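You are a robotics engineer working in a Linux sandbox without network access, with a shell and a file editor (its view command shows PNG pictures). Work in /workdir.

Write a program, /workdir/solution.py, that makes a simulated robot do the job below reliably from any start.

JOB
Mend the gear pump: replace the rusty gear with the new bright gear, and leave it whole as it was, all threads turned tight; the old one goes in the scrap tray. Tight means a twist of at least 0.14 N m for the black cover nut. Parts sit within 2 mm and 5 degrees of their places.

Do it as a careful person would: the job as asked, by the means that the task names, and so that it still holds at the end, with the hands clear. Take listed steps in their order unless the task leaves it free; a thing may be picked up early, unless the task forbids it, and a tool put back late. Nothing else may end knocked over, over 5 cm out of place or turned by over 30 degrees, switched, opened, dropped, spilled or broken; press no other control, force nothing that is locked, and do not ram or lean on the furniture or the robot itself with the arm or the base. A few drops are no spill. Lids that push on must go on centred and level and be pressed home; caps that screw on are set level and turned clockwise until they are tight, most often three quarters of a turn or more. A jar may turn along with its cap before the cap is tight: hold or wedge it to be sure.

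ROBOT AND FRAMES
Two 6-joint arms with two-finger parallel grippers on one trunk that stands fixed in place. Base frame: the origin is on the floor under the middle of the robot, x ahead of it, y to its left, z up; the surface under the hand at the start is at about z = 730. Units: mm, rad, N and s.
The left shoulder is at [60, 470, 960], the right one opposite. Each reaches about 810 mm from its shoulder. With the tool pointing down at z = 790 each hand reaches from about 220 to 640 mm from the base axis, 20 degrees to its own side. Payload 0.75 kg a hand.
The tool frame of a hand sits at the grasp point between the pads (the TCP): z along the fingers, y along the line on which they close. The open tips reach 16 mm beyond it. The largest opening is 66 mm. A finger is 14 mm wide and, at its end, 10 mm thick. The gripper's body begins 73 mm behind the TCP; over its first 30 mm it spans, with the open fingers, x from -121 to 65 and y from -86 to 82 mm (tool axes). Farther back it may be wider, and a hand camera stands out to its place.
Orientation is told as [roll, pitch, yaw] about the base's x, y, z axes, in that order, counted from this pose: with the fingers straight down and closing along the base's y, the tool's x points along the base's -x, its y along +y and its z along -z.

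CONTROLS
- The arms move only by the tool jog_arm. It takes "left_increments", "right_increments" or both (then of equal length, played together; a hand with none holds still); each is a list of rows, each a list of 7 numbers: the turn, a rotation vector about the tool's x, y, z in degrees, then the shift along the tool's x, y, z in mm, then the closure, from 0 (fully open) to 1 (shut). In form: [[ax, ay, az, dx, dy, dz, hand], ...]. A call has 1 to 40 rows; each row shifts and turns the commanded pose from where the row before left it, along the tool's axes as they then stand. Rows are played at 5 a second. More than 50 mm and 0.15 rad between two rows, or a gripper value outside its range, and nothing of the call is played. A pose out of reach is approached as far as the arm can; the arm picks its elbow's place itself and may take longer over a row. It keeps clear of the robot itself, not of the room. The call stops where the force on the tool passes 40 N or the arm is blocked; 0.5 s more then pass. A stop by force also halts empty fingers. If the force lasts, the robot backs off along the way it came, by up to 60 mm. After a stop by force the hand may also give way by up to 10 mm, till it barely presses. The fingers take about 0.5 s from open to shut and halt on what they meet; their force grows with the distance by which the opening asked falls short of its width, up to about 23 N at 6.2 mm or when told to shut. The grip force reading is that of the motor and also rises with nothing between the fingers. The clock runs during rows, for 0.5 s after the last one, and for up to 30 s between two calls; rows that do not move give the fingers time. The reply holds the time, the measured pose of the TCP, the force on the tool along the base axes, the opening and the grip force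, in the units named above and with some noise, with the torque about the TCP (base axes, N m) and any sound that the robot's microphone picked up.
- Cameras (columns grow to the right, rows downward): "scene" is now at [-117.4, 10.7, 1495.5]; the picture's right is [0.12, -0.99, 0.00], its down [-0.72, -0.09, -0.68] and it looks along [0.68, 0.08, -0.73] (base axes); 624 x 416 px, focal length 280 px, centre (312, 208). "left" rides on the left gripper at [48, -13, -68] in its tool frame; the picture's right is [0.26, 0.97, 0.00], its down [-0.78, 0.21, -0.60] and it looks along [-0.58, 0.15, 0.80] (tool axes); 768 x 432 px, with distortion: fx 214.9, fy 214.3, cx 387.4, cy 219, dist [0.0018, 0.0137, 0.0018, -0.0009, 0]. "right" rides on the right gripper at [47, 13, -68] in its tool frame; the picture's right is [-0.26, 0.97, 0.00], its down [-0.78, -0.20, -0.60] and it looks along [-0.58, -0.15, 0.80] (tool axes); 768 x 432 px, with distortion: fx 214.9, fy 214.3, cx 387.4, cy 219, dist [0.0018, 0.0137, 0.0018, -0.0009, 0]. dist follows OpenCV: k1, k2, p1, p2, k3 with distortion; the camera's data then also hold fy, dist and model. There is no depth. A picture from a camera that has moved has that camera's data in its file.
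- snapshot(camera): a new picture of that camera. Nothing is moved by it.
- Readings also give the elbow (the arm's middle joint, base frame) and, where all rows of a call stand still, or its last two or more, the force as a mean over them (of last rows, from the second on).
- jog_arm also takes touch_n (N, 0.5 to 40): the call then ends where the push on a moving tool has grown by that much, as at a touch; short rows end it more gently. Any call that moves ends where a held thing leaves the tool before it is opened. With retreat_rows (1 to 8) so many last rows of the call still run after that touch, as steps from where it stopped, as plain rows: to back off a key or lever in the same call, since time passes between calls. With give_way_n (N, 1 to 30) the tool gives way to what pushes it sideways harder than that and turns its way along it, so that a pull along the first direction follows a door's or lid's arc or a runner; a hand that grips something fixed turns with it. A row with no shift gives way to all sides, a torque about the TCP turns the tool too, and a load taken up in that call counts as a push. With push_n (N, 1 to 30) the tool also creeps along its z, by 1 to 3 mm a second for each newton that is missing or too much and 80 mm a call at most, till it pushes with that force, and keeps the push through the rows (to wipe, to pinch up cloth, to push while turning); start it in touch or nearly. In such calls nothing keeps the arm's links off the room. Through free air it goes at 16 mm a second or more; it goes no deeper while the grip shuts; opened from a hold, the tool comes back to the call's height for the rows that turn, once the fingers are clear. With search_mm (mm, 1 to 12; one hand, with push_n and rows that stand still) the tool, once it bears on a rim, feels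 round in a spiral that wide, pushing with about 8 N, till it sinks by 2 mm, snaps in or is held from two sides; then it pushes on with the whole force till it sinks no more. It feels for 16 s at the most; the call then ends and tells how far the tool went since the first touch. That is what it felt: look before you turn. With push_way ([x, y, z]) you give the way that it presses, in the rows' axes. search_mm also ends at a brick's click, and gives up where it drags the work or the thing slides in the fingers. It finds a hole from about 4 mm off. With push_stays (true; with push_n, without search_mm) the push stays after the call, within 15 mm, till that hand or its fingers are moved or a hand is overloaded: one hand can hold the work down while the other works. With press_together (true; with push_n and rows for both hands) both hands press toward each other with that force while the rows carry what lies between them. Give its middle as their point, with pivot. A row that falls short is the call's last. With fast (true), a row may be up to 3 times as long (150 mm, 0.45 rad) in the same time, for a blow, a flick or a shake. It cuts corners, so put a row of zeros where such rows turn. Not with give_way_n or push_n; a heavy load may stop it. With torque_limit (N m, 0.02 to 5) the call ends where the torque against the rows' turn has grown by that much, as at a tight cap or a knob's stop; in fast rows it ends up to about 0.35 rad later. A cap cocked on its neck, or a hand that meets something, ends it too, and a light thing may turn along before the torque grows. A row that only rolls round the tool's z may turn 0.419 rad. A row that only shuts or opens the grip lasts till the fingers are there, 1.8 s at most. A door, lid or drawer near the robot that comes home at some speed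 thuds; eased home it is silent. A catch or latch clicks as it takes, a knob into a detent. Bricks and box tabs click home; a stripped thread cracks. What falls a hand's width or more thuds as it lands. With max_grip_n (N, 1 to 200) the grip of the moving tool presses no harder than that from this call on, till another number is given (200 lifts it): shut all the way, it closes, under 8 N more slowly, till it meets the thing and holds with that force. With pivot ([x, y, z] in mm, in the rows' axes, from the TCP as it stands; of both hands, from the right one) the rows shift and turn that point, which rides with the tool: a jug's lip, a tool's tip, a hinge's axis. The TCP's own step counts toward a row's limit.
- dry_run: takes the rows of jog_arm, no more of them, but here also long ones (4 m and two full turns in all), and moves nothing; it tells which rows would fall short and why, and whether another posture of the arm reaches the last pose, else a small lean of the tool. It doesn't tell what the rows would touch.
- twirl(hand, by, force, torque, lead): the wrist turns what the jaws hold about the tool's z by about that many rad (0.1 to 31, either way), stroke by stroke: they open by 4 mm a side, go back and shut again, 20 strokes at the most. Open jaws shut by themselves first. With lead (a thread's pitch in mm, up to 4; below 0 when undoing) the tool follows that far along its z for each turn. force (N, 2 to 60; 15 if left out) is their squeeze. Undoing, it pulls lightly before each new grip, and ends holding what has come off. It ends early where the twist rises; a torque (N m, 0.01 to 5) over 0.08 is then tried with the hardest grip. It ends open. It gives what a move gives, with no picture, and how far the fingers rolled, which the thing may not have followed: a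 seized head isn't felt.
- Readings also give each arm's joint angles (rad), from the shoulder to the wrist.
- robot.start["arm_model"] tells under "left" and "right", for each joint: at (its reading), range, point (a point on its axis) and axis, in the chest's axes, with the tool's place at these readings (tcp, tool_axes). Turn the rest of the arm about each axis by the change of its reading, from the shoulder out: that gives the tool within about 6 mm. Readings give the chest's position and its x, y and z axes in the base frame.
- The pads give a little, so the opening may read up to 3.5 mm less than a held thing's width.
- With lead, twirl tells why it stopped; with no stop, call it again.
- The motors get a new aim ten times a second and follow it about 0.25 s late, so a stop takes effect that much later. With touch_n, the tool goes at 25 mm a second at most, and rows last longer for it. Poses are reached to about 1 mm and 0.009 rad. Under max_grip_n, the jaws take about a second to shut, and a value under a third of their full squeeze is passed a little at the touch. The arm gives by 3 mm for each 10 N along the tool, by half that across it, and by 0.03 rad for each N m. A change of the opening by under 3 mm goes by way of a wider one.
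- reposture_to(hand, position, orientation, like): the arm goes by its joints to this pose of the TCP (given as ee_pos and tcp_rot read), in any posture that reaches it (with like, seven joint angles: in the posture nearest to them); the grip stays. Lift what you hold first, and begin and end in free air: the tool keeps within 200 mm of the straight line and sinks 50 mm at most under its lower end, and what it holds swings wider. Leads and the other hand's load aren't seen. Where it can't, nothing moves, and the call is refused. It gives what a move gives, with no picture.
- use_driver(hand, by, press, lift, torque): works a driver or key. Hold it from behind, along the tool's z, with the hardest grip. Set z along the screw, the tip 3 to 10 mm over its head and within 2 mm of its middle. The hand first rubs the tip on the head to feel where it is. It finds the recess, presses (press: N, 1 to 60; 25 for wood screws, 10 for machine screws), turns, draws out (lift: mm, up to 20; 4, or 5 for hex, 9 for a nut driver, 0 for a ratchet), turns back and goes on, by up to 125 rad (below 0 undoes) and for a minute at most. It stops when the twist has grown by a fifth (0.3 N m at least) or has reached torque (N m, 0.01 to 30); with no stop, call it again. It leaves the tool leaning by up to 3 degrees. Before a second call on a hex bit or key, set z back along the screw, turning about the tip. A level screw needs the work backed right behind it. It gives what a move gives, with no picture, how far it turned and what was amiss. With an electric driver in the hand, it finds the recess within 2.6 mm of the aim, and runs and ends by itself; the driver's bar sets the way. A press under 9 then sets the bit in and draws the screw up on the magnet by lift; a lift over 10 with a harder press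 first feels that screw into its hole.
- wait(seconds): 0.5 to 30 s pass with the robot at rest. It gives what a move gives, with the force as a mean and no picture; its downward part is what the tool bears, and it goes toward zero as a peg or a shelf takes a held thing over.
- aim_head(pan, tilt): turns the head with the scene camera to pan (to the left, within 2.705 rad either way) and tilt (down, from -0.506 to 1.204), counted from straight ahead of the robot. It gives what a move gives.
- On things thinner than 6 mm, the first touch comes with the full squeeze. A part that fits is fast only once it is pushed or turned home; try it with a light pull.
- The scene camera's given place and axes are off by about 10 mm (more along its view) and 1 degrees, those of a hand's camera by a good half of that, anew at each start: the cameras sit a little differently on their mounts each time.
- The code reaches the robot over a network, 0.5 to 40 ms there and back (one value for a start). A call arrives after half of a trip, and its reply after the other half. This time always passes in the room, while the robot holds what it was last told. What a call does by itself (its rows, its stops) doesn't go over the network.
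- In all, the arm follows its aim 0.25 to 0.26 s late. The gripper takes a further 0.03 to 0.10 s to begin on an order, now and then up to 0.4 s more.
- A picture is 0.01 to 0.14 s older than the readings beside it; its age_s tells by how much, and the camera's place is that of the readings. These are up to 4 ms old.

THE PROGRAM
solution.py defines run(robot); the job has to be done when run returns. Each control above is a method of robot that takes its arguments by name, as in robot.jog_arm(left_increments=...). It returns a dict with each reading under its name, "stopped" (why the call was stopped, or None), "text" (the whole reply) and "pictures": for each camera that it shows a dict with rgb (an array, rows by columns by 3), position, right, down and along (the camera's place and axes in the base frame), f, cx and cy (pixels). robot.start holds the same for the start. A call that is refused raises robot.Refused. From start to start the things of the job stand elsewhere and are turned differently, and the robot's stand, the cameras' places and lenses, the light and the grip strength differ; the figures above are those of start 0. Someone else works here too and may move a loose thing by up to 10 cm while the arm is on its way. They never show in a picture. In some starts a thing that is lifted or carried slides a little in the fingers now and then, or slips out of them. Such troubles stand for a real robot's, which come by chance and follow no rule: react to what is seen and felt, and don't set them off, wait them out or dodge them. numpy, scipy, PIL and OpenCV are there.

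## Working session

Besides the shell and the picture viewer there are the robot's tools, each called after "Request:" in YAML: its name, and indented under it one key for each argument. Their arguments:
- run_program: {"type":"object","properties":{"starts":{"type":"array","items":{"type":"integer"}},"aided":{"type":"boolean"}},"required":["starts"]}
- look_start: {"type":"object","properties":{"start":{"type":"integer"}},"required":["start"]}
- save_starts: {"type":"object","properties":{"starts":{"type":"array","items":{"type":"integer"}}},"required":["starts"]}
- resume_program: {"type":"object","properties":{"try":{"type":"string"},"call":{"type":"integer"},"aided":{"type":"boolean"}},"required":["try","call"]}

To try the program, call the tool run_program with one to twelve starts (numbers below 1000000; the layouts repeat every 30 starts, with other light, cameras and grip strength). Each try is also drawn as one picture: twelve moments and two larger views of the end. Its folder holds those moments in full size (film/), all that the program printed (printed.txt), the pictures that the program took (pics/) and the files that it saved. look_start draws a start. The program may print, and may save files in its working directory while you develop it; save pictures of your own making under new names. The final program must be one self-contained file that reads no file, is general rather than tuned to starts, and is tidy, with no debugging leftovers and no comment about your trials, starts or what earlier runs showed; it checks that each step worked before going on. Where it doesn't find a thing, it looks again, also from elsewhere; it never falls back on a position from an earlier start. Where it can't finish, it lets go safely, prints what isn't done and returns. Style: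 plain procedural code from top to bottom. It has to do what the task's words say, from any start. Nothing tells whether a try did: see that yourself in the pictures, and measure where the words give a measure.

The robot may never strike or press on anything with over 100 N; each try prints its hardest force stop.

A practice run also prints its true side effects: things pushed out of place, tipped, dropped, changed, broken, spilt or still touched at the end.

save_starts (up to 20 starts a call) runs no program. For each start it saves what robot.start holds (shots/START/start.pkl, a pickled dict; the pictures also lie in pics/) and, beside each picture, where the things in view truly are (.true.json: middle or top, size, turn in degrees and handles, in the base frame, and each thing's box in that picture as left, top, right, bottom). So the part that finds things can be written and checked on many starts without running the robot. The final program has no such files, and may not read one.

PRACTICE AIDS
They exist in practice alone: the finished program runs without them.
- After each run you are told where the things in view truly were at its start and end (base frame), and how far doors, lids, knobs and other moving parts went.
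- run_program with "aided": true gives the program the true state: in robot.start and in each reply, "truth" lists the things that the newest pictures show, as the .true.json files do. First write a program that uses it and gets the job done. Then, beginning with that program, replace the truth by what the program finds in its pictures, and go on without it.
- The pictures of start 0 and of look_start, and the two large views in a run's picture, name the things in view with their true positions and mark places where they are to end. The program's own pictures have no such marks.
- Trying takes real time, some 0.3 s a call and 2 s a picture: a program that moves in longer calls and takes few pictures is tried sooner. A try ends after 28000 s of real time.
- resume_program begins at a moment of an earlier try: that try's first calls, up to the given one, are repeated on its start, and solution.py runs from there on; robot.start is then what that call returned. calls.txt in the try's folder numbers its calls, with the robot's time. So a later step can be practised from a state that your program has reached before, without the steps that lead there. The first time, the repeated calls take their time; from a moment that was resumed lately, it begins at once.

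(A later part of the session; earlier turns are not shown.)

```bash
cd /workdir && cat src/d_handle.py
```

```text
# ---------------------------------------------------------------- finding loose parts

VIEWS = [((0, 0), 75, 0), ((-60, 0), 130, 0), ((0, -50), 120, -1.2), ((0, 50), 120, 1.2), ((50, 0), 120, 0), ((-90, -60), 120, 0.6)]


def over_pump(name, margin=1):
    return beside(middle_of(name, WORLD['parts'][name]), WORLD['pump'], (31, 58)) < margin


def floors(name):
    """The heights at which a part that was lost or moved may stand."""
    kind, heights = kind_of(name), [foot_of(name, WORLD['parts'][name])[2], table_z()]
    if kind == 'gear':
        heights += [table_z() + 5, table_z() + 20]
    if name != 'tray' and over_pump(name, 60):
        heights += [WORLD['pump'][2, 3] + z for z in {'nut': (TABLE + 8, COVER_TOP, STUD_TOP), 'gear': (0, 28, SHAFT_TOP),
                                                      'housing': (0, 28, STUD_TOP), 'cover': (HOUSING_TOP, STUD_TOP)}[kind]]
    return [z for k, z in enumerate(heights) if all(abs(z - other) > 3 for other in heights[:k])]


def may_be(name, pose):
    """Whether a part can be at a pose: not in the air, not where a like part stands, and a nut not in another part's hole."""
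    kind, foot = kind_of(name), foot_of(name, pose)
    for key, other in {**WORLD['parts'], **WORLD['fitted']}.items():
        if key != name and kind_of(key) == kind and norm((middle_of(key, other) - foot)[:2]) < KINDS[kind]['half'][0] + 3.5:
            return False
        if kind == 'nut' and key in WORLD['parts'] and kind_of(key) in ('gear', 'housing', 'cover'):
            if beside(foot, other, KINDS[kind_of(key)]['half']) < 1 and foot[2] < table_z() + 10:
                return False
    return foot[2] < table_z() + 32 or beside(foot, WORLD['pump'], (31, 58)) < 30


def sight(h, name, half, picture=None):
    """Where a loose part is, within so far of its last known place, by one picture; or None."""
    picture, view, last = picture or hand_picture(h), inv(camera(h)), WORLD['parts'][name]
    picture['hidden'] |= load_mask(h, picture)
    kind, middle = kind_of(name), middle_of(name, last)
    found = [item for floor in floors(name)[:1 if half < 30 else None]
             for item in see_part(name, picture, view, np.r_[middle[:2], floor], half) if may_be(name, item[1])]
    if kind != 'tray' and not any(share > 0.8 for share, _ in found):
        askew = [] if kind == 'gear' else see_on_side(name, picture, view, np.r_[middle[:2], table_z()], half)
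        for z in [middle[2]] if half < 30 else [table_z() + 18] + [WORLD['pump'][2, 3] + 40] * int(over_pump(name, 60)):
            askew += [] if kind == 'nut' else see_tumbled(name, picture, view, np.r_[middle[:2], z], half)
        found += [(share - 0.1, pose if tilt_of(pose) > 0.09 else flat(*pose[:3, 3], yaw_of(pose)))
                  for share, pose in askew if may_be(name, pose)]
    #D say('sight', name, [(round(float(c), 2), put(inv(WORLD['pump']), middle_of(name, p)), round(57.3 * yaw_of(p)), round(57.3 * tilt_of(p))) for c, p in sorted(found, key=lambda item: -item[0])][:2], truth(name))
    if not found:
        return None
    _, pose = max(found, key=lambda item: 100 * item[0] - 0.2 * norm((middle_of(name, item[1]) - middle)[:2])
                  - 2 * abs(wrap(yaw_of(item[1]) - yaw_of(last), period(name))))
    WORLD['parts'][name] = pose
    return pose


def agreed(name, lying):
    """Of the lying gears that several pictures seem to show, the one that they agree on, or None."""
    lying = [(score, pose) for score, pose in lying
             if may_be(name, pose) and beside(middle_of(name, pose), WORLD['pump'], (31, 58)) > 5]
    rated = []
    for score, pose in lying:
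        votes = [vote for vote, other in lying
                 if norm(middle_of(name, other) - middle_of(name, pose)) < 9 and abs(other[:3, 2] @ pose[:3, 2]) > 0.97]
        if len(votes) > 1 and score > 0.33:
            rated.append((3 * score + sum(votes), pose))
    #D say('lying', name, [(round(float(c), 2), put(inv(WORLD['pump']), middle_of(name, p))) for c, p in sorted(rated, key=lambda item: -item[0])][:8], truth(name))
    return max(rated, key=lambda item: item[0])[1] if rated else None


def look_round(h, name, views):
    """Look for a loose part round its last known place, from several sides. Tells whether it was seen."""
    last, lying = WORLD['parts'][name], []
    top = middle_of(name, last) + (0, 0, KINDS[kind_of(name)]['height'] / 2)
    for by, distance, yaw in views:
        pose = view_pose(h, np.r_[max(top[0] + by[0], 215), top[1] + by[1], top[2]], distance, yaw)
        while pose is not None and clearance(pose, OPENING, name) < 10:
            pose = within_reach(h, raised(pose, 15))
        if arrives(h, pose, width=None if HAND[h]['load'] else OPENING):
            picture = hand_picture(h)
            if sight(h, name, 130, picture) is not None:
                return True
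            if kind_of(name) == 'gear':
                lying += see_lying(picture, inv(camera(h)), np.r_[top[:2], table_z()], 170)
    pose = agreed(name, lying) if lying else None
    WORLD['parts'][name] = last if pose is None else pose
    return pose is not None


def nearer_hand(place):
    return 'left' if span('left', place) < max(span('right', place), 590) else 'right'


def change_to(h):
    """Take the other hand out of this one's way."""
    withdraw('right' if h == 'left' else 'left')


def search_bench(name):
    last = WORLD['parts'][name][:3, 3]
    places = [np.array([x, WORLD['pump'][1, 3] + y, table_z()]) for x in (300, 490) for y in (220, 50, -120, -290)]
    for place in sorted(places, key=lambda place: norm(place - last)):
        WORLD['parts'][name] = frame(place)
        change_to(nearer_hand(place))
        if look_round(nearer_hand(place), name, VIEWS[1:4]):
            return
    raise Trouble('the %s is not to be seen' % name)


# ---------------------------------------------------------------- picking up and setting down

def grips(name, phase=0.0, leans=(0,)):
    """The poses of the hand, in a part's frame, at which it can hold the part."""
    kind = KINDS[kind_of(name)]
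    pads = np.array([0.0, 0.0, kind['pads']])
    yaws = phase + np.arange(kind['turns']) * period(name) - np.pi / 2 * (kind['turns'] == 1)
    return [hand_pose(kind['grip'] - pads, yaw) @ pitch(lean) @ frame(-pads) for lean in leans for yaw in yaws]


def all_grips(name):
    """Grips that only have to do for moving a part, and for righting it if it lies on its side."""
    part, leans = WORLD['parts'][name], np.arange(6) * 0.12
    if kind_of(name) in ('nut', 'gear'):
        if tilt_of(part) < 0.1:
            return grips(name, TOOTH / 2 * (kind_of(name) == 'gear'), leans)
        askew = [grip for phase in (0, period(name) / 2) for grip in grips(name, phase, (0, -0.3, -0.6, -0.8, -1.0, -1.2, -1.5))]
        return askew + [flip(name) @ grip for grip in askew]
    if tilt_of(part) > 1.2:
        middle = [inv(on_side(name)) @ hand_pose((0, 0, 58), yaw) @ pitch(lean) for yaw in (-np.pi / 2, np.pi / 2) for lean in leans[:3]]
    else:
        middle = grips(name, 0, leans) + grips(name, np.pi, leans)
    return [flat(0, along) @ grip for along in (0, -16, 16, -30, 34) for grip in middle]


def best_grip(h, name, choices, goal):
    """Of these grips the one with most room round it that the arm reaches, also at a goal. Without a goal it must have room."""
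    part, kind, rated = WORLD['parts'][name], kind_of(name), []
    for grip in choices:
        pose = part @ grip
        failures = sum(apart(pose, other) < 15 for other in WORLD['failed grips'])
        if pose[2, 2] > -0.65 or abs(pose[2, 1]) > (0.33 if kind in ('nut', 'gear') else 0.6) or goal is None and failures > 2:
            continue
        room, leans = clearance(pose, KINDS[kind]['opening'], name), np.array([tilt_of(pose), tilt_of(grip)])
        cost = 30 * leans.sum() + 20 * leans @ leans + 60 * abs(pose[2, 1]) + 15 * failures + 0.5 * abs(grip[1, 3])
        if kind != 'nut' and over_pump(name):
            rated.append((cost + 30 * abs(wrap(yaw_of(inv(WORLD['pump']) @ pose) + np.pi / 2)), grip))
        elif room > 1 or goal is not None or over_pump(name):
            rated.append((cost - 2 * min(room, 15) + (40 - 3 * room) * (room < 1) + 4 * abs(wrap(yaw_of(pose) - facing(h, part[:3, 3])))
                          - 6 * pose[0, 0] * (part[0, 3] > 450), grip))
    places = [part]
    if goal is not None and part[2, 2] > 0.995:
        places.append(flat(*goal, yaw_of(part) + facing(h, goal) - facing(h, part[:3, 3])))
    for _, grip in sorted(rated, key=lambda item: item[0]):
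        if all(reaches(h, raised(place @ grip, up)) for place in places for up in (0, 45)):
            return grip
    return None


def rise(h, by, step=12.0):
    glide(h, within_reach(h, raised(tool(h), by)), step=step, free=False)


def open_and_rise(h):
    jaws(h, KINDS[kind_of(HAND[h]['load'])]['opening'])
    HAND[h]['load'] = None
    rise(h, 45)


def let_go(h):
    slacken(h)
    part = tool(h) @ HAND[h]['held']
    open_and_rise(h)
    return part


def holding(h):
    """Check by feel and by sight that the part is still in the hand, and note how it sits there."""
    hand = HAND[h]
    if hand['load'] and abs(hand['width'] - hand['load width']) > 3.5:
        #D hand_picture(h); say('LOST', hand['load'], rel(h), truth(hand['load']))
        WORLD['parts'][hand['load']] = flat(*tool(h)[:2, 3], table_z(), yaw_of(tool(h) @ hand['held']))
        open_and_rise(h)
    if hand['load']:
        held = see_load(h, hand_picture(h))
        hand['held'] = hand['held'] if held is None else held
    return hand['load'] is not None


def take(h, name, part):
    """Note that the jaws hold a part that is at this pose. The face that is towards the hand counts as its top."""
    held = inv(tool(h)) @ part
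    if held[2, 2] > 0:
        held = held @ flip(name)
    HAND[h].update({'load': name, 'held': shifted(held, (0, -middle_of(name, held)[1], 0)), 'load width': HAND[h]['width']})
    WORLD['parts'].pop(name, None)


def close_in(h, name, grip, choices):
    """Bring the open jaws round a loose part. Tells whether they are there."""
    kind, part = KINDS[kind_of(name)], WORLD['parts'][name]
    planned, middle = part @ grip, middle_of(name, part)
    slant = -planned[2, 1] * planned[:2, 1] / (1 - planned[2, 1] ** 2)
    top = max(corners_of(name, part)[:, 2].max(), (WORLD['pump'][2, 3] + STUD_TOP - 10) * over_pump(name))
    if not arrives(h, shifted(planned, np.r_[slant, 1] * (top + 30 - planned[2, 3])), width=kind['opening'], step=20):
        WORLD['failed grips'].append(planned)
        return False
    near = sight(h, name, 25)
    if near is None and norm(middle - WORLD['missed at']) > 6:    # it is gone, unless a new look shows it here again
        WORLD['missed at'] = middle
        return False
    pose = planned if near is None else min((near @ other for other in choices), key=lambda other: apart(other, planned))
    if norm(gap(pose, planned)[:2]) > 8 or apart(pose, planned) > 25:
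        return False
    sink(h, pose, across=0.7, slant=slant)
    #D say('at grip', name, gap(pose, tool(h)) * U, rel(h))
    slacken(h)
    if gap(pose, tool(h))[2] > -min(0.4 * kind['height'], 7):
        return True
    WORLD['failed grips'].append(pose)
    rise(h, 45)
    return False


def pick_up(h, name, choices=None, goal=None):
    """Try to take a loose part. Gives None if this arm has no grip on it, else whether the hand has it."""
    if span(h, WORLD['parts'][name][:3, 3]) > 760:
        return None
    if not look_round(h, name, VIEWS):
        search_bench(name)
        return False
    choices = choices or all_grips(name)
    grip = best_grip(h, name, choices, goal)
    if grip is None:
        return None
    if not close_in(h, name, grip, choices):
        return False
    if not -3 < jaws(h, 0) - np.ptp(corners_of(name, inv(grip))[:, 1]) < 1.7:
        #D say('bad width', HAND[h]['width'], np.ptp(corners_of(name, inv(grip))[:, 1]))
        WORLD['failed grips'].append(tool(h))
        jaws(h, KINDS[kind_of(name)]['opening'])
        rise(h, 45)
        return False
    part = WORLD['parts'][name]
    lift = 15 + max(WORLD['pump'][2, 3] + STUD_TOP - foot_of(name, part)[2], 0) * over_pump(name)
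    take(h, name, part)
    if holding(h):
        rise(h, lift, step=5.0)
    return holding(h)


def bringing(h, spot, yaw):
    """The pose of the hand, turned so, at which its load stands at a spot, or will tip upright once let go; or None."""
    held = HAND[h]['held']
    pose = flat(*spot, yaw - yaw_of(inv(held))) @ inv(held)
    lean = np.arccos(np.clip(-pose[2, 2], -1, 1))
    most = 1.3 if lean > 2 else 0.65
    if lean > most:
        axis = np.cross(pose[:3, 2], (0, 0, -1))
        pose = frame(axes=turn(axis / norm(axis) * (lean - most)) @ pose[:3, :3])
        pose = shifted(pose, spot - foot_of(HAND[h]['load'], pose @ held))
    return within_reach(h, pose, held[2, 3])


def best_yaw(h, spot):
    """The turn of the hand at which it has room to stand its load at a spot; slabs are laid side by side."""
    name, held = HAND[h]['load'], HAND[h]['held']
    wish, weight = {'gear': (facing(h, spot), 3), 'nut': (0, 10)}.get(kind_of(name), (yaw_of(inv(held)) + np.pi / 2, 40))

    def cost(by):
        pose = bringing(h, spot, wish + by)
        if pose is None:
            return np.inf
        return weight * abs(by) + 60 * tilt_of(pose @ held) - 2 * min(clearance(pose, KINDS[kind_of(name)]['opening'], None), 10)

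    return wish + min(np.arange(-10, 11) * 0.3, key=cost)


def set_down(h, choose=parking_place):
    """Stand the held part at a place chosen so, or at another if something is in the way. Gives False if it slipped out."""
    name = HAND[h]['load']
    for _ in range(4):
        spot = choose(h, name)
        yaw = best_yaw(h, spot)
        there = arrives(h, bringing(h, spot + (0, 0, 25), yaw))
        if not holding(h):
            return False
        for allowed in (4, 9) if there else ():
            sink(h, bringing(h, spot - (0, 0, 30), yaw), across=1.0, press=4.0)
            if not holding(h):
                return False
            part = tool(h) @ HAND[h]['held']
            #D say('set down', name, foot_of(name, part) - spot, 57.3 * tilt_of(part), rel(h))
            if foot_of(name, part)[2] < spot[2] + allowed + 20 * (tilt_of(part) > 0.5):
                let_go(h)
                WORLD['parts'][name] = flat(*foot_of(name, part)[:2], spot[2], yaw_of(part))
                return True
        taken, grid = WORLD['bench']
        taken[norm((grid - spot)[..., :2], axis=-1) < 15] = 1
        rise(h, 25)
        if not holding(h):
            return False
    raise Trouble('there is no place to set the %s down' % name)


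def bring_near(name):
    """Move a part that the left hand cannot take upright to a place where it can."""
    place = WORLD['parts'][name][:3, 3]
    for h in ('left', 'right') if span('left', place) < max(span('right', place), 615) else ('right', 'left'):
        change_to(h)
        got = pick_up(h, name, goal=parking_place(h, name))
        if got:
            set_down(h)
        if got is not None:
            return


def get_hold(name, choices):
    """Take a part with the left hand, wherever it has got to."""
    for _ in range(10):
        got = None
        if over_pump(name) or span('left', WORLD['parts'][name][:3, 3]) < 590:
            change_to('left')
            got = pick_up('left', name, choices)
        if got:
            return
        if got is None:
            bring_near(name)
    raise Trouble('the %s could not be picked up' % name)


def turn_over(h):
    """Put the held cover down, take it by one end, stand it on the other and let it tip over."""
    ends = [flat(0, 0, 0, end) @ flat(0, -33) @ grips('cover', 0, [-0.62])[0] for end in (0, np.pi)]
    if set_down(h) and pick_up(h, 'cover', ends, parking_place(h, 'cover')):
        HAND[h]['held'] = HAND[h]['held'] @ flip('cover')
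        set_down(h)


def park(name, choices):
    for _ in range(5):
        if not HAND['left']['load']:
            get_hold(name, choices)
        if set_down('left'):
            return
    raise Trouble('the %s could not be put aside' % name)
```

```bash
cd /workdir && cat src/e_job.py
```

```text
# ---------------------------------------------------------------- the nuts

NUTS = ['first nut', 'second nut', 'third nut']
SIXTH = np.pi / 3
STROKE = 5 * SIXTH
NUT_GRIP = COVER_TOP + 20.5
THREAD = 12 * np.pi    # about how far a nut turns from the top of its stud to the cover
TIGHT = 0.18    # as read at the wrist, whose own friction is a part of it


def over_stud(h, stud, height, yaw=None):
    yaw = yaw_of(inv(WORLD['pump']) @ tool(h)) if yaw is None else yaw
    return within_reach(h, on_pump(*stud, height, yaw), 12)


def wrist_room(h, way):
    """How far the wrist can still turn counter-clockwise (way 1) or clockwise (way -1)."""
    return 2.92 - way * wrist_sense(h) * HAND[h]['q'][5]


def comes_up(h):
    """Pull lightly at what the jaws hold."""
    hand = HAND[h]
    low, aim, slope = tool(h)[2, 3], hand['aim'], forward(h, hand['q'], True)[1][2, 1]
    for k in range(1, 9):
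        play(h, [aim + np.eye(6)[1] * 4 * k / slope])
        if hand['force'][2] < -8:
            break
        if tool(h)[2, 3] > low + 3:
            hand['way'] = np.eye(6)[1] * np.sign(slope)
            recall_aim(h, hand['way'] != 0, 1)
            return True
    play(h, [aim])
    return False


def new_stroke(h, stud, height, angle):
    """Open the jaws, turn them round the nut and shut them again, with their tips clear of the cover."""
    if norm(gap(over_stud(h, stud, height), tool(h))[:3]) > 7:
        slacken(h)
        glide(h, at_height(tool(h), WORLD['pump'][2, 3] + NUT_GRIP + 35), step=12, free=False)
        jaws(h, 24)
        roll(h, angle)
        glide(h, over_stud(h, stud, height + 16), step=12)
        sink(h, over_stud(h, stud, height))
    else:
        slacken(h, over_stud(h, stud, height), width=22)
        roll(h, angle)
    for _ in range(4):
        pose = over_stud(h, stud, height)
        settle(h, pose, across=1.2, along=2, tilt=0.03, tries=3)
        slacken(h, pose, width=0)
        if -3 < gap(pose, tool(h))[2] < 2.3:
            return abs(HAND[h]['width'] - 12.5) < 3
        #D say('regrip', gap(pose, tool(h))[:3])
        jaws(h, 22)
    return False


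def has_left_stud(h, name):
    """Look for a nut that the jaws keep missing. If it is not on its stud, it counts as loose from here on."""
    back, seat = tool(h), WORLD['fitted'].pop(name)
    WORLD['parts'][name] = seat
    if not look_round(h, name, VIEWS) or norm(gap(WORLD['parts'][name], seat)[:2]) > 5:
        return True
    del WORLD['parts'][name]
    WORLD['fitted'][name] = seat
    travel(h, back, width=24)
    look_at_pump(h)
    return False


def unscrew(h, name, stud, turned=0.0):
    """Turn a nut off its stud and lift it."""
    travel(h, over_stud(h, stud, NUT_GRIP + 35, 0), width=24)
    look_at_pump(h)
    misses = 0
    for _ in range(18):
        if not new_stroke(h, stud, NUT_GRIP + 5 * min(turned / THREAD, 1), -SIXTH * min((wrist_room(h, -1) + 0.1) // SIXTH, 5)):
            rise(h, 25)
            misses += 1
            if misses % 2 == 0 and has_left_stud(h, name):
                return
            continue
        angle = min(STROKE, wrist_room(h, 1))
        roll(h, angle)
        turned += angle
        #D say('turned', np.degrees(turned), HAND[h]['width'], rel())
        grip = (inv(WORLD['pump']) @ tool(h))[2, 3] - STUD_TOP + 2
        if turned > 0.7 * THREAD and comes_up(h):
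            del WORLD['fitted'][name]
            take(h, name, tool(h) @ inv(hand_pose((0, 0, grip), 0)))
            rise(h, 12)
            holding(h)
            return
    raise Trouble('the %s does not come off' % name)


def start_nut(h, stud):
    """Set the held nut on a stud and give it its first turn. Tells whether the thread has taken it."""
    hand = HAND[h]
    spot = put(WORLD['pump'], (*stud, STUD_TOP))
    travel(h, bringing(h, spot + (0, 0, 25), 0))
    roll(h, wrist_room(h, 1))
    for by in ((0, 0), (0, 0), (1.5, 0), (-1.5, 0), (0, 1.5), (0, -1.5), (0, 0)):
        if not holding(h):
            return False
        look_at_pump(h)
        yaw = yaw_of(tool(h))
        glide(h, bringing(h, spot + (*by, 9), yaw), step=8)
        sink(h, bringing(h, spot + (*by, -8), yaw), step=2.0, press=4.0)
        #D say('nut on stud', six_of(inv(WORLD['pump']) @ tool(h) @ hand['held'])[:3] - (*stud, 0), hand['force'])
        slacken(h, push=6)
        roll(h, -STROKE, pace=0.2, torque_limit=0.15)
        #D say('first turn', rel(), hand['force'], hand['width'])
        slacken(h)
        if not comes_up(h):
            hand['load'] = None
            return True
        rise(h, 12)
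        roll(h, wrist_room(h, 1))
    return False


def twist_tight(h, flats, steps):
    """Turn the nut on in small steps until it is firm or forces the jaws apart. Gives the twist that it stood, or 0."""
    hand, twists = HAND[h], [0.0]
    while len(twists) <= steps and wrist_room(h, -1) > -0.1:
        roll(h, -0.035)
        twists.append(hand['torque'][2])
        if np.mean(twists[-2:]) > 0.25 or len(twists) > 2 and hand['width'] > flats + 1.0:
            #D say('twists', np.array(twists), flats, hand['width'], rel())
            return np.convolve(twists, (0.5, 0.5)).max()
    #D say('twists fail', np.array(twists), flats, hand['width'], rel())
    return 0.0


def screw_home(h, name, stud):
    """Run a nut down its stud until it has stood the twist in two grips. Gives that twist and how far the nut went."""
    hand, turned, twists, misses = HAND[h], STROKE, [0.0, 0.0], 0
    widths = [hand['width']]
    while len(twists) < 26 and sorted(twists[-3:])[-2] < TIGHT:
        firm, flats = twists[-1] >= TIGHT, np.median(widths[:6])
        slip = np.clip(0.16 * (widths[-1] - flats - 0.2), 0, 0.3)    # the jaws part as they ride up the nut's corners
        back = slip + SIXTH * min((wrist_room(h, 1) + 0.1 - slip) // SIXTH, 1 if firm else 5)
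        twists.append(0.0)
        if not new_stroke(h, stud, NUT_GRIP + max(5 - 6 * turned / THREAD, 0), back):
            rise(h, 25)
            misses += 1
            if misses % 2 == 0 and has_left_stud(h, name):
                return 0.0, turned
            continue
        before = hand['q'][5]
        if firm or roll(h, -min(STROKE, wrist_room(h, -1) - 0.1), pace=0.2, torque_limit=0.13):
            twists[-1] = twist_tight(h, flats, 12 if firm else 20)
        turned += abs(hand['q'][5] - before)
        widths.append(hand['width'])
        #D say('run down', np.degrees(turned), HAND[h]['width'], rel(), HAND[h]['torque'][2])
    slacken(h)
    jaws(h, 24)
    rise(h, 35)
    return sorted(twists[-3:])[-2], turned


def fit_nut(h, name, stud):
    """Screw a nut on. One that jams on its way down is taken off and set on anew."""
    for _ in range(6):
        get_hold(name, grips(name))
        if start_nut(h, stud):
            WORLD['fitted'][name] = WORLD['pump'] @ flat(*stud, COVER_TOP)
            twist, turned = screw_home(h, name, stud)
            if name in WORLD['fitted'] and turned > 0.7 * THREAD:
                if twist < TIGHT:
                    break
                print('The %s stands %.2f N m, as read at the wrist.' % (name, twist))
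                return
            if name in WORLD['fitted']:
                unscrew(h, name, stud, THREAD - turned)
        if HAND[h]['load']:
            park(name, grips(name))
    raise Trouble('the %s does not get tight' % name)


# ---------------------------------------------------------------- housing, cover and gears

TRIALS = [(0, 0, 0), (0, 0, 0), (1.2, 0, 1), (-1.2, 0, -1), (0, 1.2, -1), (0, -1.2, 1), (1.5, 1.5, 2), (-1.5, -1.5, -2),
          (-1.5, 1.5, 2), (1.5, -1.5, -2)]


def take_off(name):
    WORLD['parts'][name] = WORLD['fitted'].pop(name)
    WORLD['on pump'].discard(name)
    park(name, grips(name))


def seat_pose(h, seat):
    """The pose of the hand that puts its load on a seat, with the jaws closing across the pump."""
    hand = HAND[h]
    off = wrap(yaw_of(WORLD['pump']) - np.pi / 2 - yaw_of(seat @ inv(hand['held'])))
    return seat @ flat(0, 0, 0, off - wrap(off, period(hand['load']))) @ inv(hand['held'])


def lower_onto(h, seat, entry):
    """Work the held part down onto its seat, trying a little to each side wherever it sticks."""
    hand, spin = HAND[h], 0.07 if kind_of(HAND[h]['load']) == 'gear' else 0.008
    travel(h, raised(seat_pose(h, seat), max(entry, STUD_TOP - seat[2, 3] + WORLD['pump'][2, 3]) + 20))
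    if not holding(h):
        return False
    look_at_pump(h)
    level, trials, middle = entry + 6, list(TRIALS), seat
    while trials:
        dx, dy, da = trials.pop(0)
        aim = shifted(middle, (dx, dy, 0)) @ flat(0, 0, 0, da * spin)
        glide(h, raised(seat_pose(h, aim), level + 3), step=6, free=False)
        sink(h, raised(seat_pose(h, aim), -6))
        #D say('lowered', hand['load'], (dx, dy, da), gap(tool(h) @ hand['held'], seat) * U, hand['force'])
        if not holding(h):
            return False
        slacken(h)
        height = (tool(h) @ hand['held'])[2, 3] - seat[2, 3]
        #D say('   height', height, truth(hand['load']))
        if height < 2.5:
            return True
        if height < level - 10:
            trials, middle = list(TRIALS), aim
        level = height + 1
    return False


def sits(h, name, seat):
    """Look whether a part is on its seat."""
    WORLD['parts'][name] = seat
    pose = sight(h, name, 25)
    if pose is None or abs(gap(pose, seat)[:3]).max() > 3 or tilt_of(pose) > 0.05 or abs(wrap(gap(pose, seat)[5], period(name))) > 0.15:
        return False
    WORLD['fitted'][name] = seat
    del WORLD['parts'][name]
    return True


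def fit(name, seat, entry, choices):
    for _ in range(8):
        get_hold(name, choices)
        if name == 'cover' and is_face_down('left'):
            turn_over('left')
        elif lower_onto('left', seat, entry):
            let_go('left')
            if sits('left', name, seat):
                WORLD['on pump'].add(name)
                return
        elif HAND['left']['load']:
            rise('left', entry + 10, step=5.0)
            if holding('left'):
                park(name, choices)
    raise Trouble('the %s does not go on' % name)


def find_rusty(h):
    """The seat of the rusty gear, and the grip on a gear at which the jaws close across the pump there."""
    for y, yaw in ((0, -np.pi / 2), (0, 0), (-20, np.pi / 2), (20, -0.8)):
        travel(h, within_reach(h, on_pump(0, y, 85, yaw)), width=OPENING)
        view = inv(camera(h)) @ WORLD['pump']
        for _, pose in see_part('old gear', hand_picture(h), view, np.zeros(3), 40):
            for shaft in SHAFTS:
                if norm(pose[:3, 3] - (*shaft, 0)) < 5:
                    WORLD['fitted']['other gear'] = WORLD['pump'] @ flat(*(SHAFTS.sum(0) - shaft))
                    phase = TOOTH / 2 * round(wrap(-np.pi / 2 - yaw_of(pose), TOOTH) / (TOOTH / 2))
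                    return WORLD['pump'] @ flat(*shaft, 0, yaw_of(pose)), grips('gear', phase)
    raise Trouble('no rusty gear is to be seen in the pump')


def in_tray(name):
    return beside(middle_of(name, WORLD['parts'][name]), WORLD['parts']['tray'], (32, 42)) < 1


def tray_place(h, name):
    return np.r_[WORLD['parts']['tray'][:2, 3], table_z() + 4]


def tray_hand():
    return 'left' if span('left', WORLD['parts']['tray'][:3, 3]) < 660 else 'right'


def scrap(name):
    """Stand a gear in the tray; by way of the right hand if the tray is too far for the left."""
    for _ in range(8):
        h = tray_hand()
        for other in HAND:
            if other != h and HAND[other]['load']:
                set_down(other)
        change_to(h)
        if not HAND[h]['load']:
            got = pick_up(h, name, goal=tray_place(h, name))
            if got is None:
                bring_near(name)
            if not got:
                continue
        if not look_round(h, 'tray', VIEWS):
            search_bench('tray')
        elif span(h, tray_place(h, name)) < 690 or h == tray_hand():
            if set_down(h, tray_place) and look_round(h, name, VIEWS) and in_tray(name):
                #D say('scrapped', truth(name), truth('tray'))
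                return
    raise Trouble('the old gear does not get into the tray')


# ---------------------------------------------------------------- the job

def clear_hand(h):
    """Put down what a hand holds, or let go of what it grips, and take the hand away."""
    hand = HAND[h]
    if hand['load']:
        try:
            set_down(h)
        except Trouble:
            sink(h, at_height(tool(h), table_z()))
            let_go(h)
    elif hand['closure'] == 1:
        slacken(h)
        jaws(h, min(hand['width'] + 12, OPENING))
        rise(h, 45)
    withdraw(h)


def clear_hands():
    for h in HAND:
        try:
            clear_hand(h)
        except (Trouble, LINK['robot'].Refused) as trouble:
            print('The %s hand could not be taken away: %s.' % (h, trouble))


def succeeds(step, *args):
    """Do a step that the later ones can do without."""
    try:
        step(*args)
    except Trouble as trouble:
        print('Going on, though %s.' % trouble)
        clear_hands()
        return False
    return True


def find_new_gear():
    """Find the new gear and the tray, and see to it that the left hand can reach the gear."""
    parts = WORLD['parts']
    parts['new gear'] = raised(parts.get('carton', flat(*BENCH_MIDDLE, table_z())), KINDS['carton']['height'])
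    if 'carton' not in parts:
        search_bench('new gear')
    if 'tray' not in parts:
        parts['tray'] = flat(*BENCH_MIDDLE, table_z())
        search_bench('tray')
    for _ in range(5):
        if span('left', parts['new gear'][:3, 3]) > 590:
            bring_near('new gear')
    change_to('left')


def mend(to_do):
    get_ready()
    find_new_gear()
    pump = WORLD['pump']
    seats = {'housing': pump, 'cover': raised(pump, HOUSING_TOP)}
    WORLD['fitted'].update(seats, **{name: pump @ flat(*stud, COVER_TOP) for name, stud in zip(NUTS, STUDS)})
    #D mark('ready')
    for name, stud in zip(NUTS, STUDS):
        unscrew('left', name, stud)
        park(name, grips(name))
    #D mark('nuts_off')
    take_off('cover')
    take_off('housing')
    to_do.remove('open the pump')
    #D mark('open')
    seat, choices = find_rusty('left')
    WORLD['parts']['old gear'] = seat
    get_hold('old gear', choices)
    if succeeds(scrap, 'old gear'):
        to_do.remove('put the rusty gear in the tray')
    #D mark('scrapped')
    fit('new gear', seat, SHAFT_TOP, choices)
    to_do.remove('fit the new gear')
    #D mark('gear_in')
    fit('housing', seats['housing'], STUD_TOP, grips('housing'))
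    to_do.remove('fit the housing')
    #D mark('housing_on')
    fit('cover', seats['cover'], STUD_TOP - HOUSING_TOP, grips('cover'))
    to_do.remove('fit the cover')
    #D mark('cover_on')
    for name, stud in zip(NUTS, STUDS):
        if succeeds(fit_nut, 'left', name, stud):
            to_do.remove('tighten the ' + name)


def run(robot):
    to_do = ['open the pump', 'put the rusty gear in the tray', 'fit the new gear', 'fit the housing', 'fit the cover']
    to_do += ['tighten the ' + name for name in NUTS]
    set_up(robot)
    try:
        mend(to_do)
    except Exception as trouble:
        #D say(traceback.format_exc())
        print('Stopped: %s.' % trouble)
    clear_hands()
    print('Not done: %s.' % ', '.join(to_do) if to_do else 'The pump is mended.')
```

View /workdir/runs/034_start224/film.png

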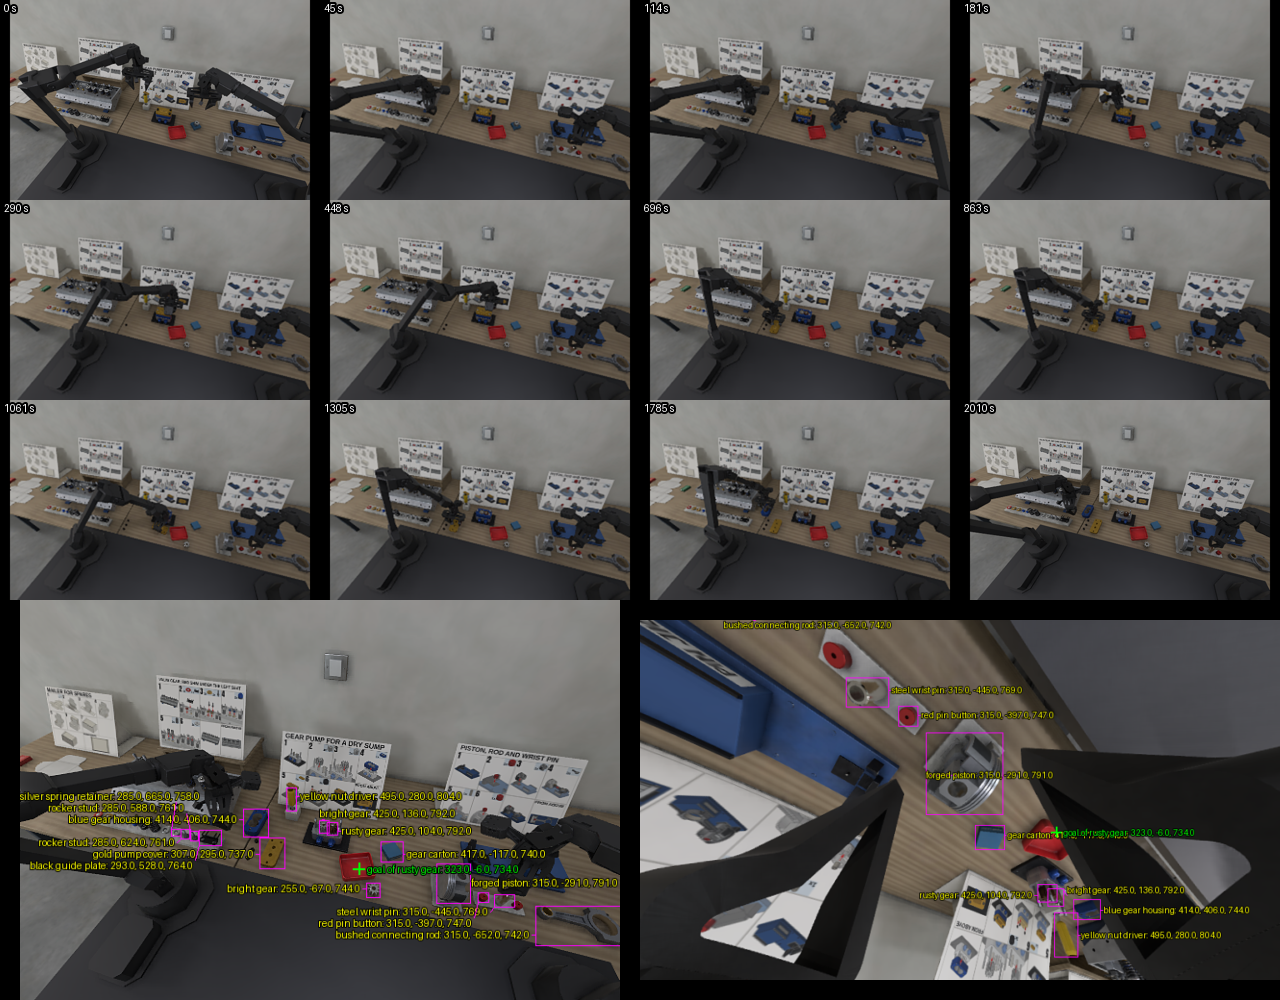

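```bash
cd /workdir && cat dev/plan30.py dev/rl.py dev/hook.py dev/digest.py dev/stops.py dev/ed.py; nproc; free -g
```

```text
import sys; sys.path.insert(0,'/workdir/dev'); from rl import *
import json; S=lib(); S.call=lambda *a,**k:None; S.truth=lambda n:''; S.say=lambda *a:None
S.HAND.update(pickle.load(open('/workdir/runs/032_start214/mark_ready.pkl','rb'))[0])
S.withdraw=lambda h:None; S.glide=lambda *a,**k:None; ims=[]
for s in range(30):
    st=pickle.load(open(f'/workdir/shots/{s}/start.pkl','rb')); p=st['pictures']['scene']
    S.snap=lambda c:dict(p,image=np.asarray(p['rgb'],np.float32))
    S.WORLD.clear(); S.WORLD.update({'scene fix':np.eye(4),'on pump': {'housing', 'cover'}, 'parts': {}, 'fitted': {}, 'tall': []})
    S.find_pump(); S.WORLD['pump']=S.flat(*S.WORLD['pump'][:3,3]); S.survey(); P=S.inv(S.WORLD['pump']); out=[]
    for n in ['new gear']+S.NUTS+['cover','housing','old gear']:
        try: x=S.parking_place('left',n)
        except S.Trouble: out.append(None); continue
        S.WORLD['parts'][n]=S.flat(*x,np.pi/2*(n in('cover','housing'))); out.append(S.put(P,x)[:2].round().astype(int).tolist())
    print(s,S.WORLD['pump'][:2,3].round(),out)
    if len(sys.argv)>1 and str(s) in sys.argv[1:]:
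        q=S.scene_picture(); c,_,g=S.plan_view(q,q['view'],np.r_[400,40,730],540,2.); c=c[...,::-1].astype(np.uint8).copy()
        for b,h,t in S.obstacles():
            u=(S.put(b,np.array([(1,1,0),(1,-1,0),(-1,-1,0),(-1,1,0)])*np.r_[h,0])[:,:2]-g[0,0,:2])/2
            cv2.polylines(c,[u[:,::-1].astype(np.int32)],True,(0,255,0))
        ims.append(c[130:420][::-1,::-1])
if ims: sheet(ims,2)
import sys,pickle,numpy as np,cv2,glob,os,re,types
np.set_printoptions(precision=2,suppress=True,linewidth=220)
def lib():
    src=''.join(open(f).read() for f in sorted(glob.glob('/workdir/src/*.py')))
    m=types.ModuleType('S'); m.say=print; m.mark=lambda n:None; exec(compile(re.sub(r'#D ','',src),'lib','exec'),m.__dict__); open('/tmp/lib.py','w').write(src); return m
def folder(r): return r if os.path.isdir(str(r)) else sorted(glob.glob('/workdir/runs/%s*'%r))[0]
def load(r): return pickle.load(open(folder(r)+'/log.pkl','rb'))
def pic(S,e):
    hands,world=pickle.loads(e['state'])
    for h in hands: S.HAND[h].clear(); S.HAND[h].update(hands[h],views=[])
    S.WORLD.clear(); S.WORLD.update(world)
    c=e['args']['camera']; p=dict(e['reply']['pictures'][c]); p['rgb']=cv2.imdecode(p['rgb'],1); p['image']=p['rgb'].astype(np.float32)
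    if c!='scene' and 'mount' in S.HAND[c]: S.hide_fingers(c,p)
    return p
def draw(S,p,view,sc=1.5,crop=(130,0,640,330)):
    l,t,r,b=crop; im=cv2.resize(p['rgb'][t:b,l:r,::-1].copy(),None,fx=sc,fy=sc,interpolation=cv2.INTER_CUBIC)
    f=lambda u:tuple((((u-[l,t]+.5)*sc-.5)*8).round().astype(int).tolist())
    if 'met' in p:
        P,E,ok=p['met']; U=S.project(p,S.put(view,P))
        for u,e,o in zip(U,E,ok):
            cv2.circle(im,f(u),8,(0,255,0) if o else (0,0,255),-1,cv2.LINE_AA,3)
            if not o: cv2.line(im,f(u),f(e),(255,0,255),1,cv2.LINE_AA,3)
    return im
def sheet(ims,c,out='/tmp/a.png',labels=None):
    h=max(i.shape[0] for i in ims); w=max(i.shape[1] for i in ims)
    ims=[cv2.copyMakeBorder(np.ascontiguousarray(i),0,h-i.shape[0],0,w-i.shape[1],cv2.BORDER_CONSTANT) for i in ims]
    for i,l in zip(ims,labels or []): cv2.putText(i,str(l),(2,14),0,.5,(0,255,255),1)
    ims+=[ims[0]*0]*(-len(ims)%c); cv2.imwrite(out,np.vstack([np.hstack(ims[i:i+c]) for i in range(0,len(ims),c)]))
if __name__=='__main__':
    L=load(sys.argv[1]); a,b=int(sys.argv[2]),int(sys.argv[3]); h=sys.argv[4] if len(sys.argv)>4 else 'left'; mode=sys.argv[5] if len(sys.argv)>5 else 'c'
    S=lib(); pq=None
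    for e in L:
        r=e['reply']
        if h+'_joint angles' not in r:
            if a<=e['n']<=b: print(e['n'],'snap',e['args']['camera'])
            continue
        q=np.array(r[h+'_joint angles'])[[0,1,3,4,5,6]]
        if a<=e['n']<=b:
            rows=e['args'].get(h+'_increments',[]); opt={k:v for k,v in e['args'].items() if 'increments' not in k}
            if mode=='j': print(e['n'],e['stack'][-3:-1],len(rows),'q',q,'dq',np.round((q-(pq if pq is not None else q))*1000),'lag before',np.round((e['aim'][h]-(pq if pq is not None else q))*1000))
            else: print(e['n'],e['name'][:5],e['stack'][-2],len(rows),'P',e['tool'][h][:3,3].round(1),np.degrees(S.Rot.from_matrix(e['tool'][h][:3,:3]@S.DOWN).as_rotvec()).round(1),'F',r[h+'_ft_force'],'T',r[h+'_wrist_torque'],'w',r[h+'_grip_width'],r[h+'_grasp_force'],opt or '',r['stopped'] or '',[l for l in r['text'].split('\n') if not re.match('(time|left|right|chest|head|truth)',l)] or '')
        pq=q

# ---- development hook
import pickle, zlib, base64, traceback, time as _time, copy
np.set_printoptions(precision=2, suppress=True, linewidth=200)
LOG = []; COUNT = [0]; NOTES = []
_call = call
def call(name, **args):
    reply = _call(name, **args); COUNT[0] += 1
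    r = {k: v for k, v in reply.items() if k != 'pictures'}
    if reply.get('pictures'):
        r['pictures'] = {c: {k: (cv2.imencode('.jpg', np.asarray(v), [cv2.IMWRITE_JPEG_QUALITY, 97, cv2.IMWRITE_JPEG_SAMPLING_FACTOR, cv2.IMWRITE_JPEG_SAMPLING_FACTOR_444])[1] if k == 'rgb' else v) for k, v in p.items()} for c, p in reply['pictures'].items()}
    LOG.append(dict(n=COUNT[0], name=name, args=args, reply=r, stack=[f.name for f in traceback.extract_stack()[-8:-1]],
                    state=pickle.dumps(({h: {k: v for k, v in d.items() if k != 'views'} for h, d in HAND.items()}, {k: v for k, v in WORLD.items() if k != 'bench'})) if name == 'snapshot' else None,
                    aim={h: HAND[h].get('aim') for h in HAND}, tool={h: tool(h) for h in HAND}))
    return reply
def say(*a):
    NOTES.append('%d: ' % COUNT[0] + ' '.join(str(np.round(x, 2)) if isinstance(x, (float, np.floating)) else str(x) for x in a))
def mark(name):
    pickle.dump((HAND, WORLD, COUNT[0]), open('mark_%s.pkl' % name, 'wb')); say('MARK', name)
def restore(robot, blob):
    hands, world, COUNT[0] = pickle.loads(zlib.decompress(base64.b64decode(blob)))
    LINK['robot'] = robot; WORLD.clear(); WORLD.update(world)
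    for h in HAND: HAND[h].clear(); HAND[h].update(hands[h])
    note(robot.start)
def run(robot):
    t0 = _time.process_time()
    try:
        if RESUME: restore(robot, RESUME)
        LOG.append(dict(n=0,name='start',args={},reply={'truth':robot.start.get('truth')},stack=[],state=None)); truth('x')
        main(robot)
    except Exception:
        say(traceback.format_exc()); print(traceback.format_exc()[-600:])
    finally:
        pickle.dump(LOG, open('log.pkl', 'wb')); open('notes.txt', 'w').write('\n'.join(NOTES) + '\n')
        print('calls', COUNT[0], 'cpu', round(_time.process_time() - t0))
U=np.array([1,1,1,57.3,57.3,57.3])
def rel(h='left'):
    m=inv(WORLD['pump'])@tool(h); return np.r_[m[:3,3],np.degrees(Rot.from_matrix(m[:3,:3]@DOWN).as_rotvec())]
def truth(name):
    key={'new gear':'bright gear','old gear':'rusty gear','cover':'pump cover'}.get(name,name.split()[-1])
    for e in LOG[::-1]:
        if e['reply'].get('truth'):
            t=e['reply']['truth']; t=t['things'] if isinstance(t,dict) else t
            for x in t:
                if x['name'].endswith('gear housing') and 'P' not in TRUE: TRUE['P']=np.array(x['centre'])-(0,0,14.7)
            return ['%s y%d t%d'%((np.array(x['centre'])-TRUE.get('P',0)).round().astype(int).tolist(),x.get('yaw'),x.get('tilt',0)) for x in t if 'centre' in x and x['name'].endswith(key)]
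TRUE={}
import sys,glob,re
for d in sorted(glob.glob('/workdir/runs/%s*'%sys.argv[1])):
    try: L=open(d+'/notes.txt').read().split('\n')
    except OSError: print(d,'no notes'); continue
    cnt=lambda k:sum(k in l for l in L)
    print('==',d[14:],'lowered',[sum('lowered '+n in l for l in L) for n in ('new gear','housing','cover')],'on stud',cnt('nut on stud'),'at grip',cnt('at grip'),'set down',cnt('set down'),'twists',cnt('twists ['),'fail',cnt('twists fail'),'regrip',cnt('regrip'),'blind',sum('sight' in l and ' [] ' in l[:40] for l in L),'noload',sum(' load ' in l and 'None' in l for l in L))
    for i,l in enumerate(L):
        if 'LOST' in l or 'Error' in l or 'Trouble' in l: print('    ',l[:200])
        if 'MARK gear_in' in l: print('     gear',re.findall(r"\['.*",L[i-1]))
import sys; sys.path.insert(0,'/workdir/dev'); from rl import *
S=lib()
for d in sorted(glob.glob('/workdir/runs/%s*'%sys.argv[1])):
    L=load(d); P=[pickle.loads(e['state'])[1]['pump'] for e in L if e.get('state') and 'pump' in pickle.loads(e['state'])[1]][-1]; k=0
    for e in L:
        st=e['reply'].get('stopped')
        if st and 'torque' not in st and 'twist' not in st:
            h='left' if 'left_increments' in e['args'] else 'right'; m=np.linalg.inv(P)@e['tool'][h]; k+=1
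            if k<=int(sys.argv[2]): print(d[-3:],e['n'],h,'>'.join(x for x in e['stack'][:-1] if x not in('play','send','glide'))[-60:],m[:3,3].round(),'tilt %d yaw %d'%(np.degrees(S.tilt_of(m)),np.degrees(S.yaw_of(m))),e['reply'][h+'_ft_force'],st[:40])
import re
def sub(f,a,b,n=1):
    p='/workdir/src/'+f+'.py'; s=open(p).read()
    assert s.count(a)>=1,(f,a[:60])
    assert n==0 or s.count(a)==n,(f,a[:60],s.count(a))
    open(p,'w').write(s.replace(a,b))
def fun(f,name,new):
    """replace a whole top-level function"""
    p='/workdir/src/'+f+'.py'; s=open(p).read()
    m=re.search(r'^def %s\(.*?(?=^\S|\Z)'%name,s,re.S|re.M) and re.search(r'^def %s\([^\n]*\n(?:[ \t][^\n]*\n|\n)*'%name,s+'\n',re.M)
    assert m,name
    open(p,'w').write(s[:m.start()]+(new.strip('\n')+'\n\n\n' if new.strip() else '')+s[m.end():])
2
               total        used        free      shared  buff/cache   available
Mem:               3           0           3           0           0           3
Swap:              0           0           0
```

```bash
cd /workdir && timeout 500 python dev/plan30.py 0 1 2 3 14 17
```

```text
0 [439.  90.] [[-156, -80], [-126, 250], [-90, 250], [-162, 250], [-120, 175], [-123, 88], [-96, -80]]
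1 [416.  87.] [[-148, 43], [-124, 250], [-88, 250], [-154, 250], [-121, 175], [-16, 280], [-154, -158]]
2 [410.  59.] [[-142, -112], [-124, 251], [-88, 251], [-151, 251], [-121, 176], [-127, 89], [-142, -49]]
3 [478. 165.] [[-195, -218], [-126, 250], [-90, 250], [-162, 250], [-120, 175], [-126, 88], [-195, -155]]
4 [478. 122.] [[-210, -181], [-126, 251], [-90, 251], [-162, 251], [-120, 176], [-129, 86], [-210, -118]]
5 [417.  85.] [[-149, -96], [-125, 249], [-89, 249], [-155, 249], [-119, 177], [-125, 87], [-149, -33]]
6 [424.  87.] [[-153, -89], [-126, 250], [-90, 250], [-159, 250], [-120, 175], [-123, 88], [-153, -26]]
7 [417.  75.] [[-149, -38], [-125, 250], [-89, 250], [-155, 250], [-119, 175], [-128, 88], [-155, 19]]
8 [411.  59.] [[-143, -94], [-125, 251], [-89, 251], [-152, 251], [-119, 176], [-125, 89], [-143, -31]]
9 [489.  85.] [[-206, -21], [-125, 249], [-161, 249], [-89, 249], [-119, 177], [-125, 87], [-143, -21]]
10 [421.  79.] [[-153, -36], [-126, 249], [-90, 249], [-156, 249], [-120, 177], [-126, 87], [-99, -51]]
11 [409.  71.] [[-141, -31], [-126, 251], [-90, 251], [-63, 275], [-111, 176], [-123, 89], [-150, 23]]
12 [443. 142.] [[-178, -201], [-124, 249], [-160, 249], [-91, 249], [-121, 177], [-130, 87], [-175, -120]]
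13 [438.  66.] [[-152, 13], [-125, 250], [-161, 250], [-89, 250], [-119, 175], [-122, 91], [-98, 4]]
14 [420. 120.] [[-152, -14], [-125, 250], [-89, 250], [-155, 250], [-119, 175], [-125, 88], [-98, -2]]
15 [407. 113.] [[-139, -52], [-124, 251], [-88, 251], [-61, 278], [-118, 176], [-127, 89], [-139, 11]]
16 [415.  84.] [[-147, -35], [-126, 250], [-90, 250], [-153, 250], [-117, 175], [-123, 88], [-153, 22]]
17 [409. 126.] [[-141, 4], [-126, 250], [-90, 250], [-63, 277], [-117, 175], [-120, 91], [-150, -203]]
18 [441.  86.] [[-152, -64], [-125, 251], [-161, 251], [-89, 251], [-119, 176], [-122, 89], [-155, -1]]
19 [431.  82.] [[-154, -138], [-124, 249], [-160, 249], [-91, 249], [-121, 177], [-127, 87], [-154, -75]]
20 [398.  78.] [[-130, -20], [-124, 250], [-94, 250], [-67, 271], [-121, 175], [-121, 91], [-16, 280]]
21 [418.  62.] [[-147, -109], [-126, 251], [-90, 251], [-156, 251], [-120, 176], [-123, 89], [-147, -46]]
22 [417.  61.] [[-146, 12], [-125, 249], [-89, 249], [-155, 249], [-116, 177], [-122, 90], [-92, 3]]
23 [429.  74.] [[-146, -106], [-125, 251], [-161, 251], [-89, 251], [-119, 176], [-125, 89], [-149, -43]]
24 [444.  73.] [[-155, -78], [-125, 249], [-161, 249], [-89, 249], [-119, 177], [-125, 90], [-152, -15]]
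25 [475. 120.] [[-201, -176], [-126, 250], [-90, 250], [-162, 250], [-120, 175], [-126, 88], [-147, -161]]
26 [416.  85.] [[-148, -123], [-124, 249], [-88, 249], [-154, 249], [-121, 177], [-127, 87], [-148, -60]]
27 [425.  95.] [[-151, -49], [-124, 251], [-157, 251], [-88, 251], [-121, 176], [-124, 89], [-151, 14]]
28 [437.  87.] [[-157, -95], [-124, 250], [-160, 250], [-88, 250], [-121, 175], [-124, 88], [-97, -98]]
29 [443. 141.] [[-160, -53], [-124, 250], [-160, 250], [-88, 250], [-121, 175], [-127, 88], [-43, -128]]
```

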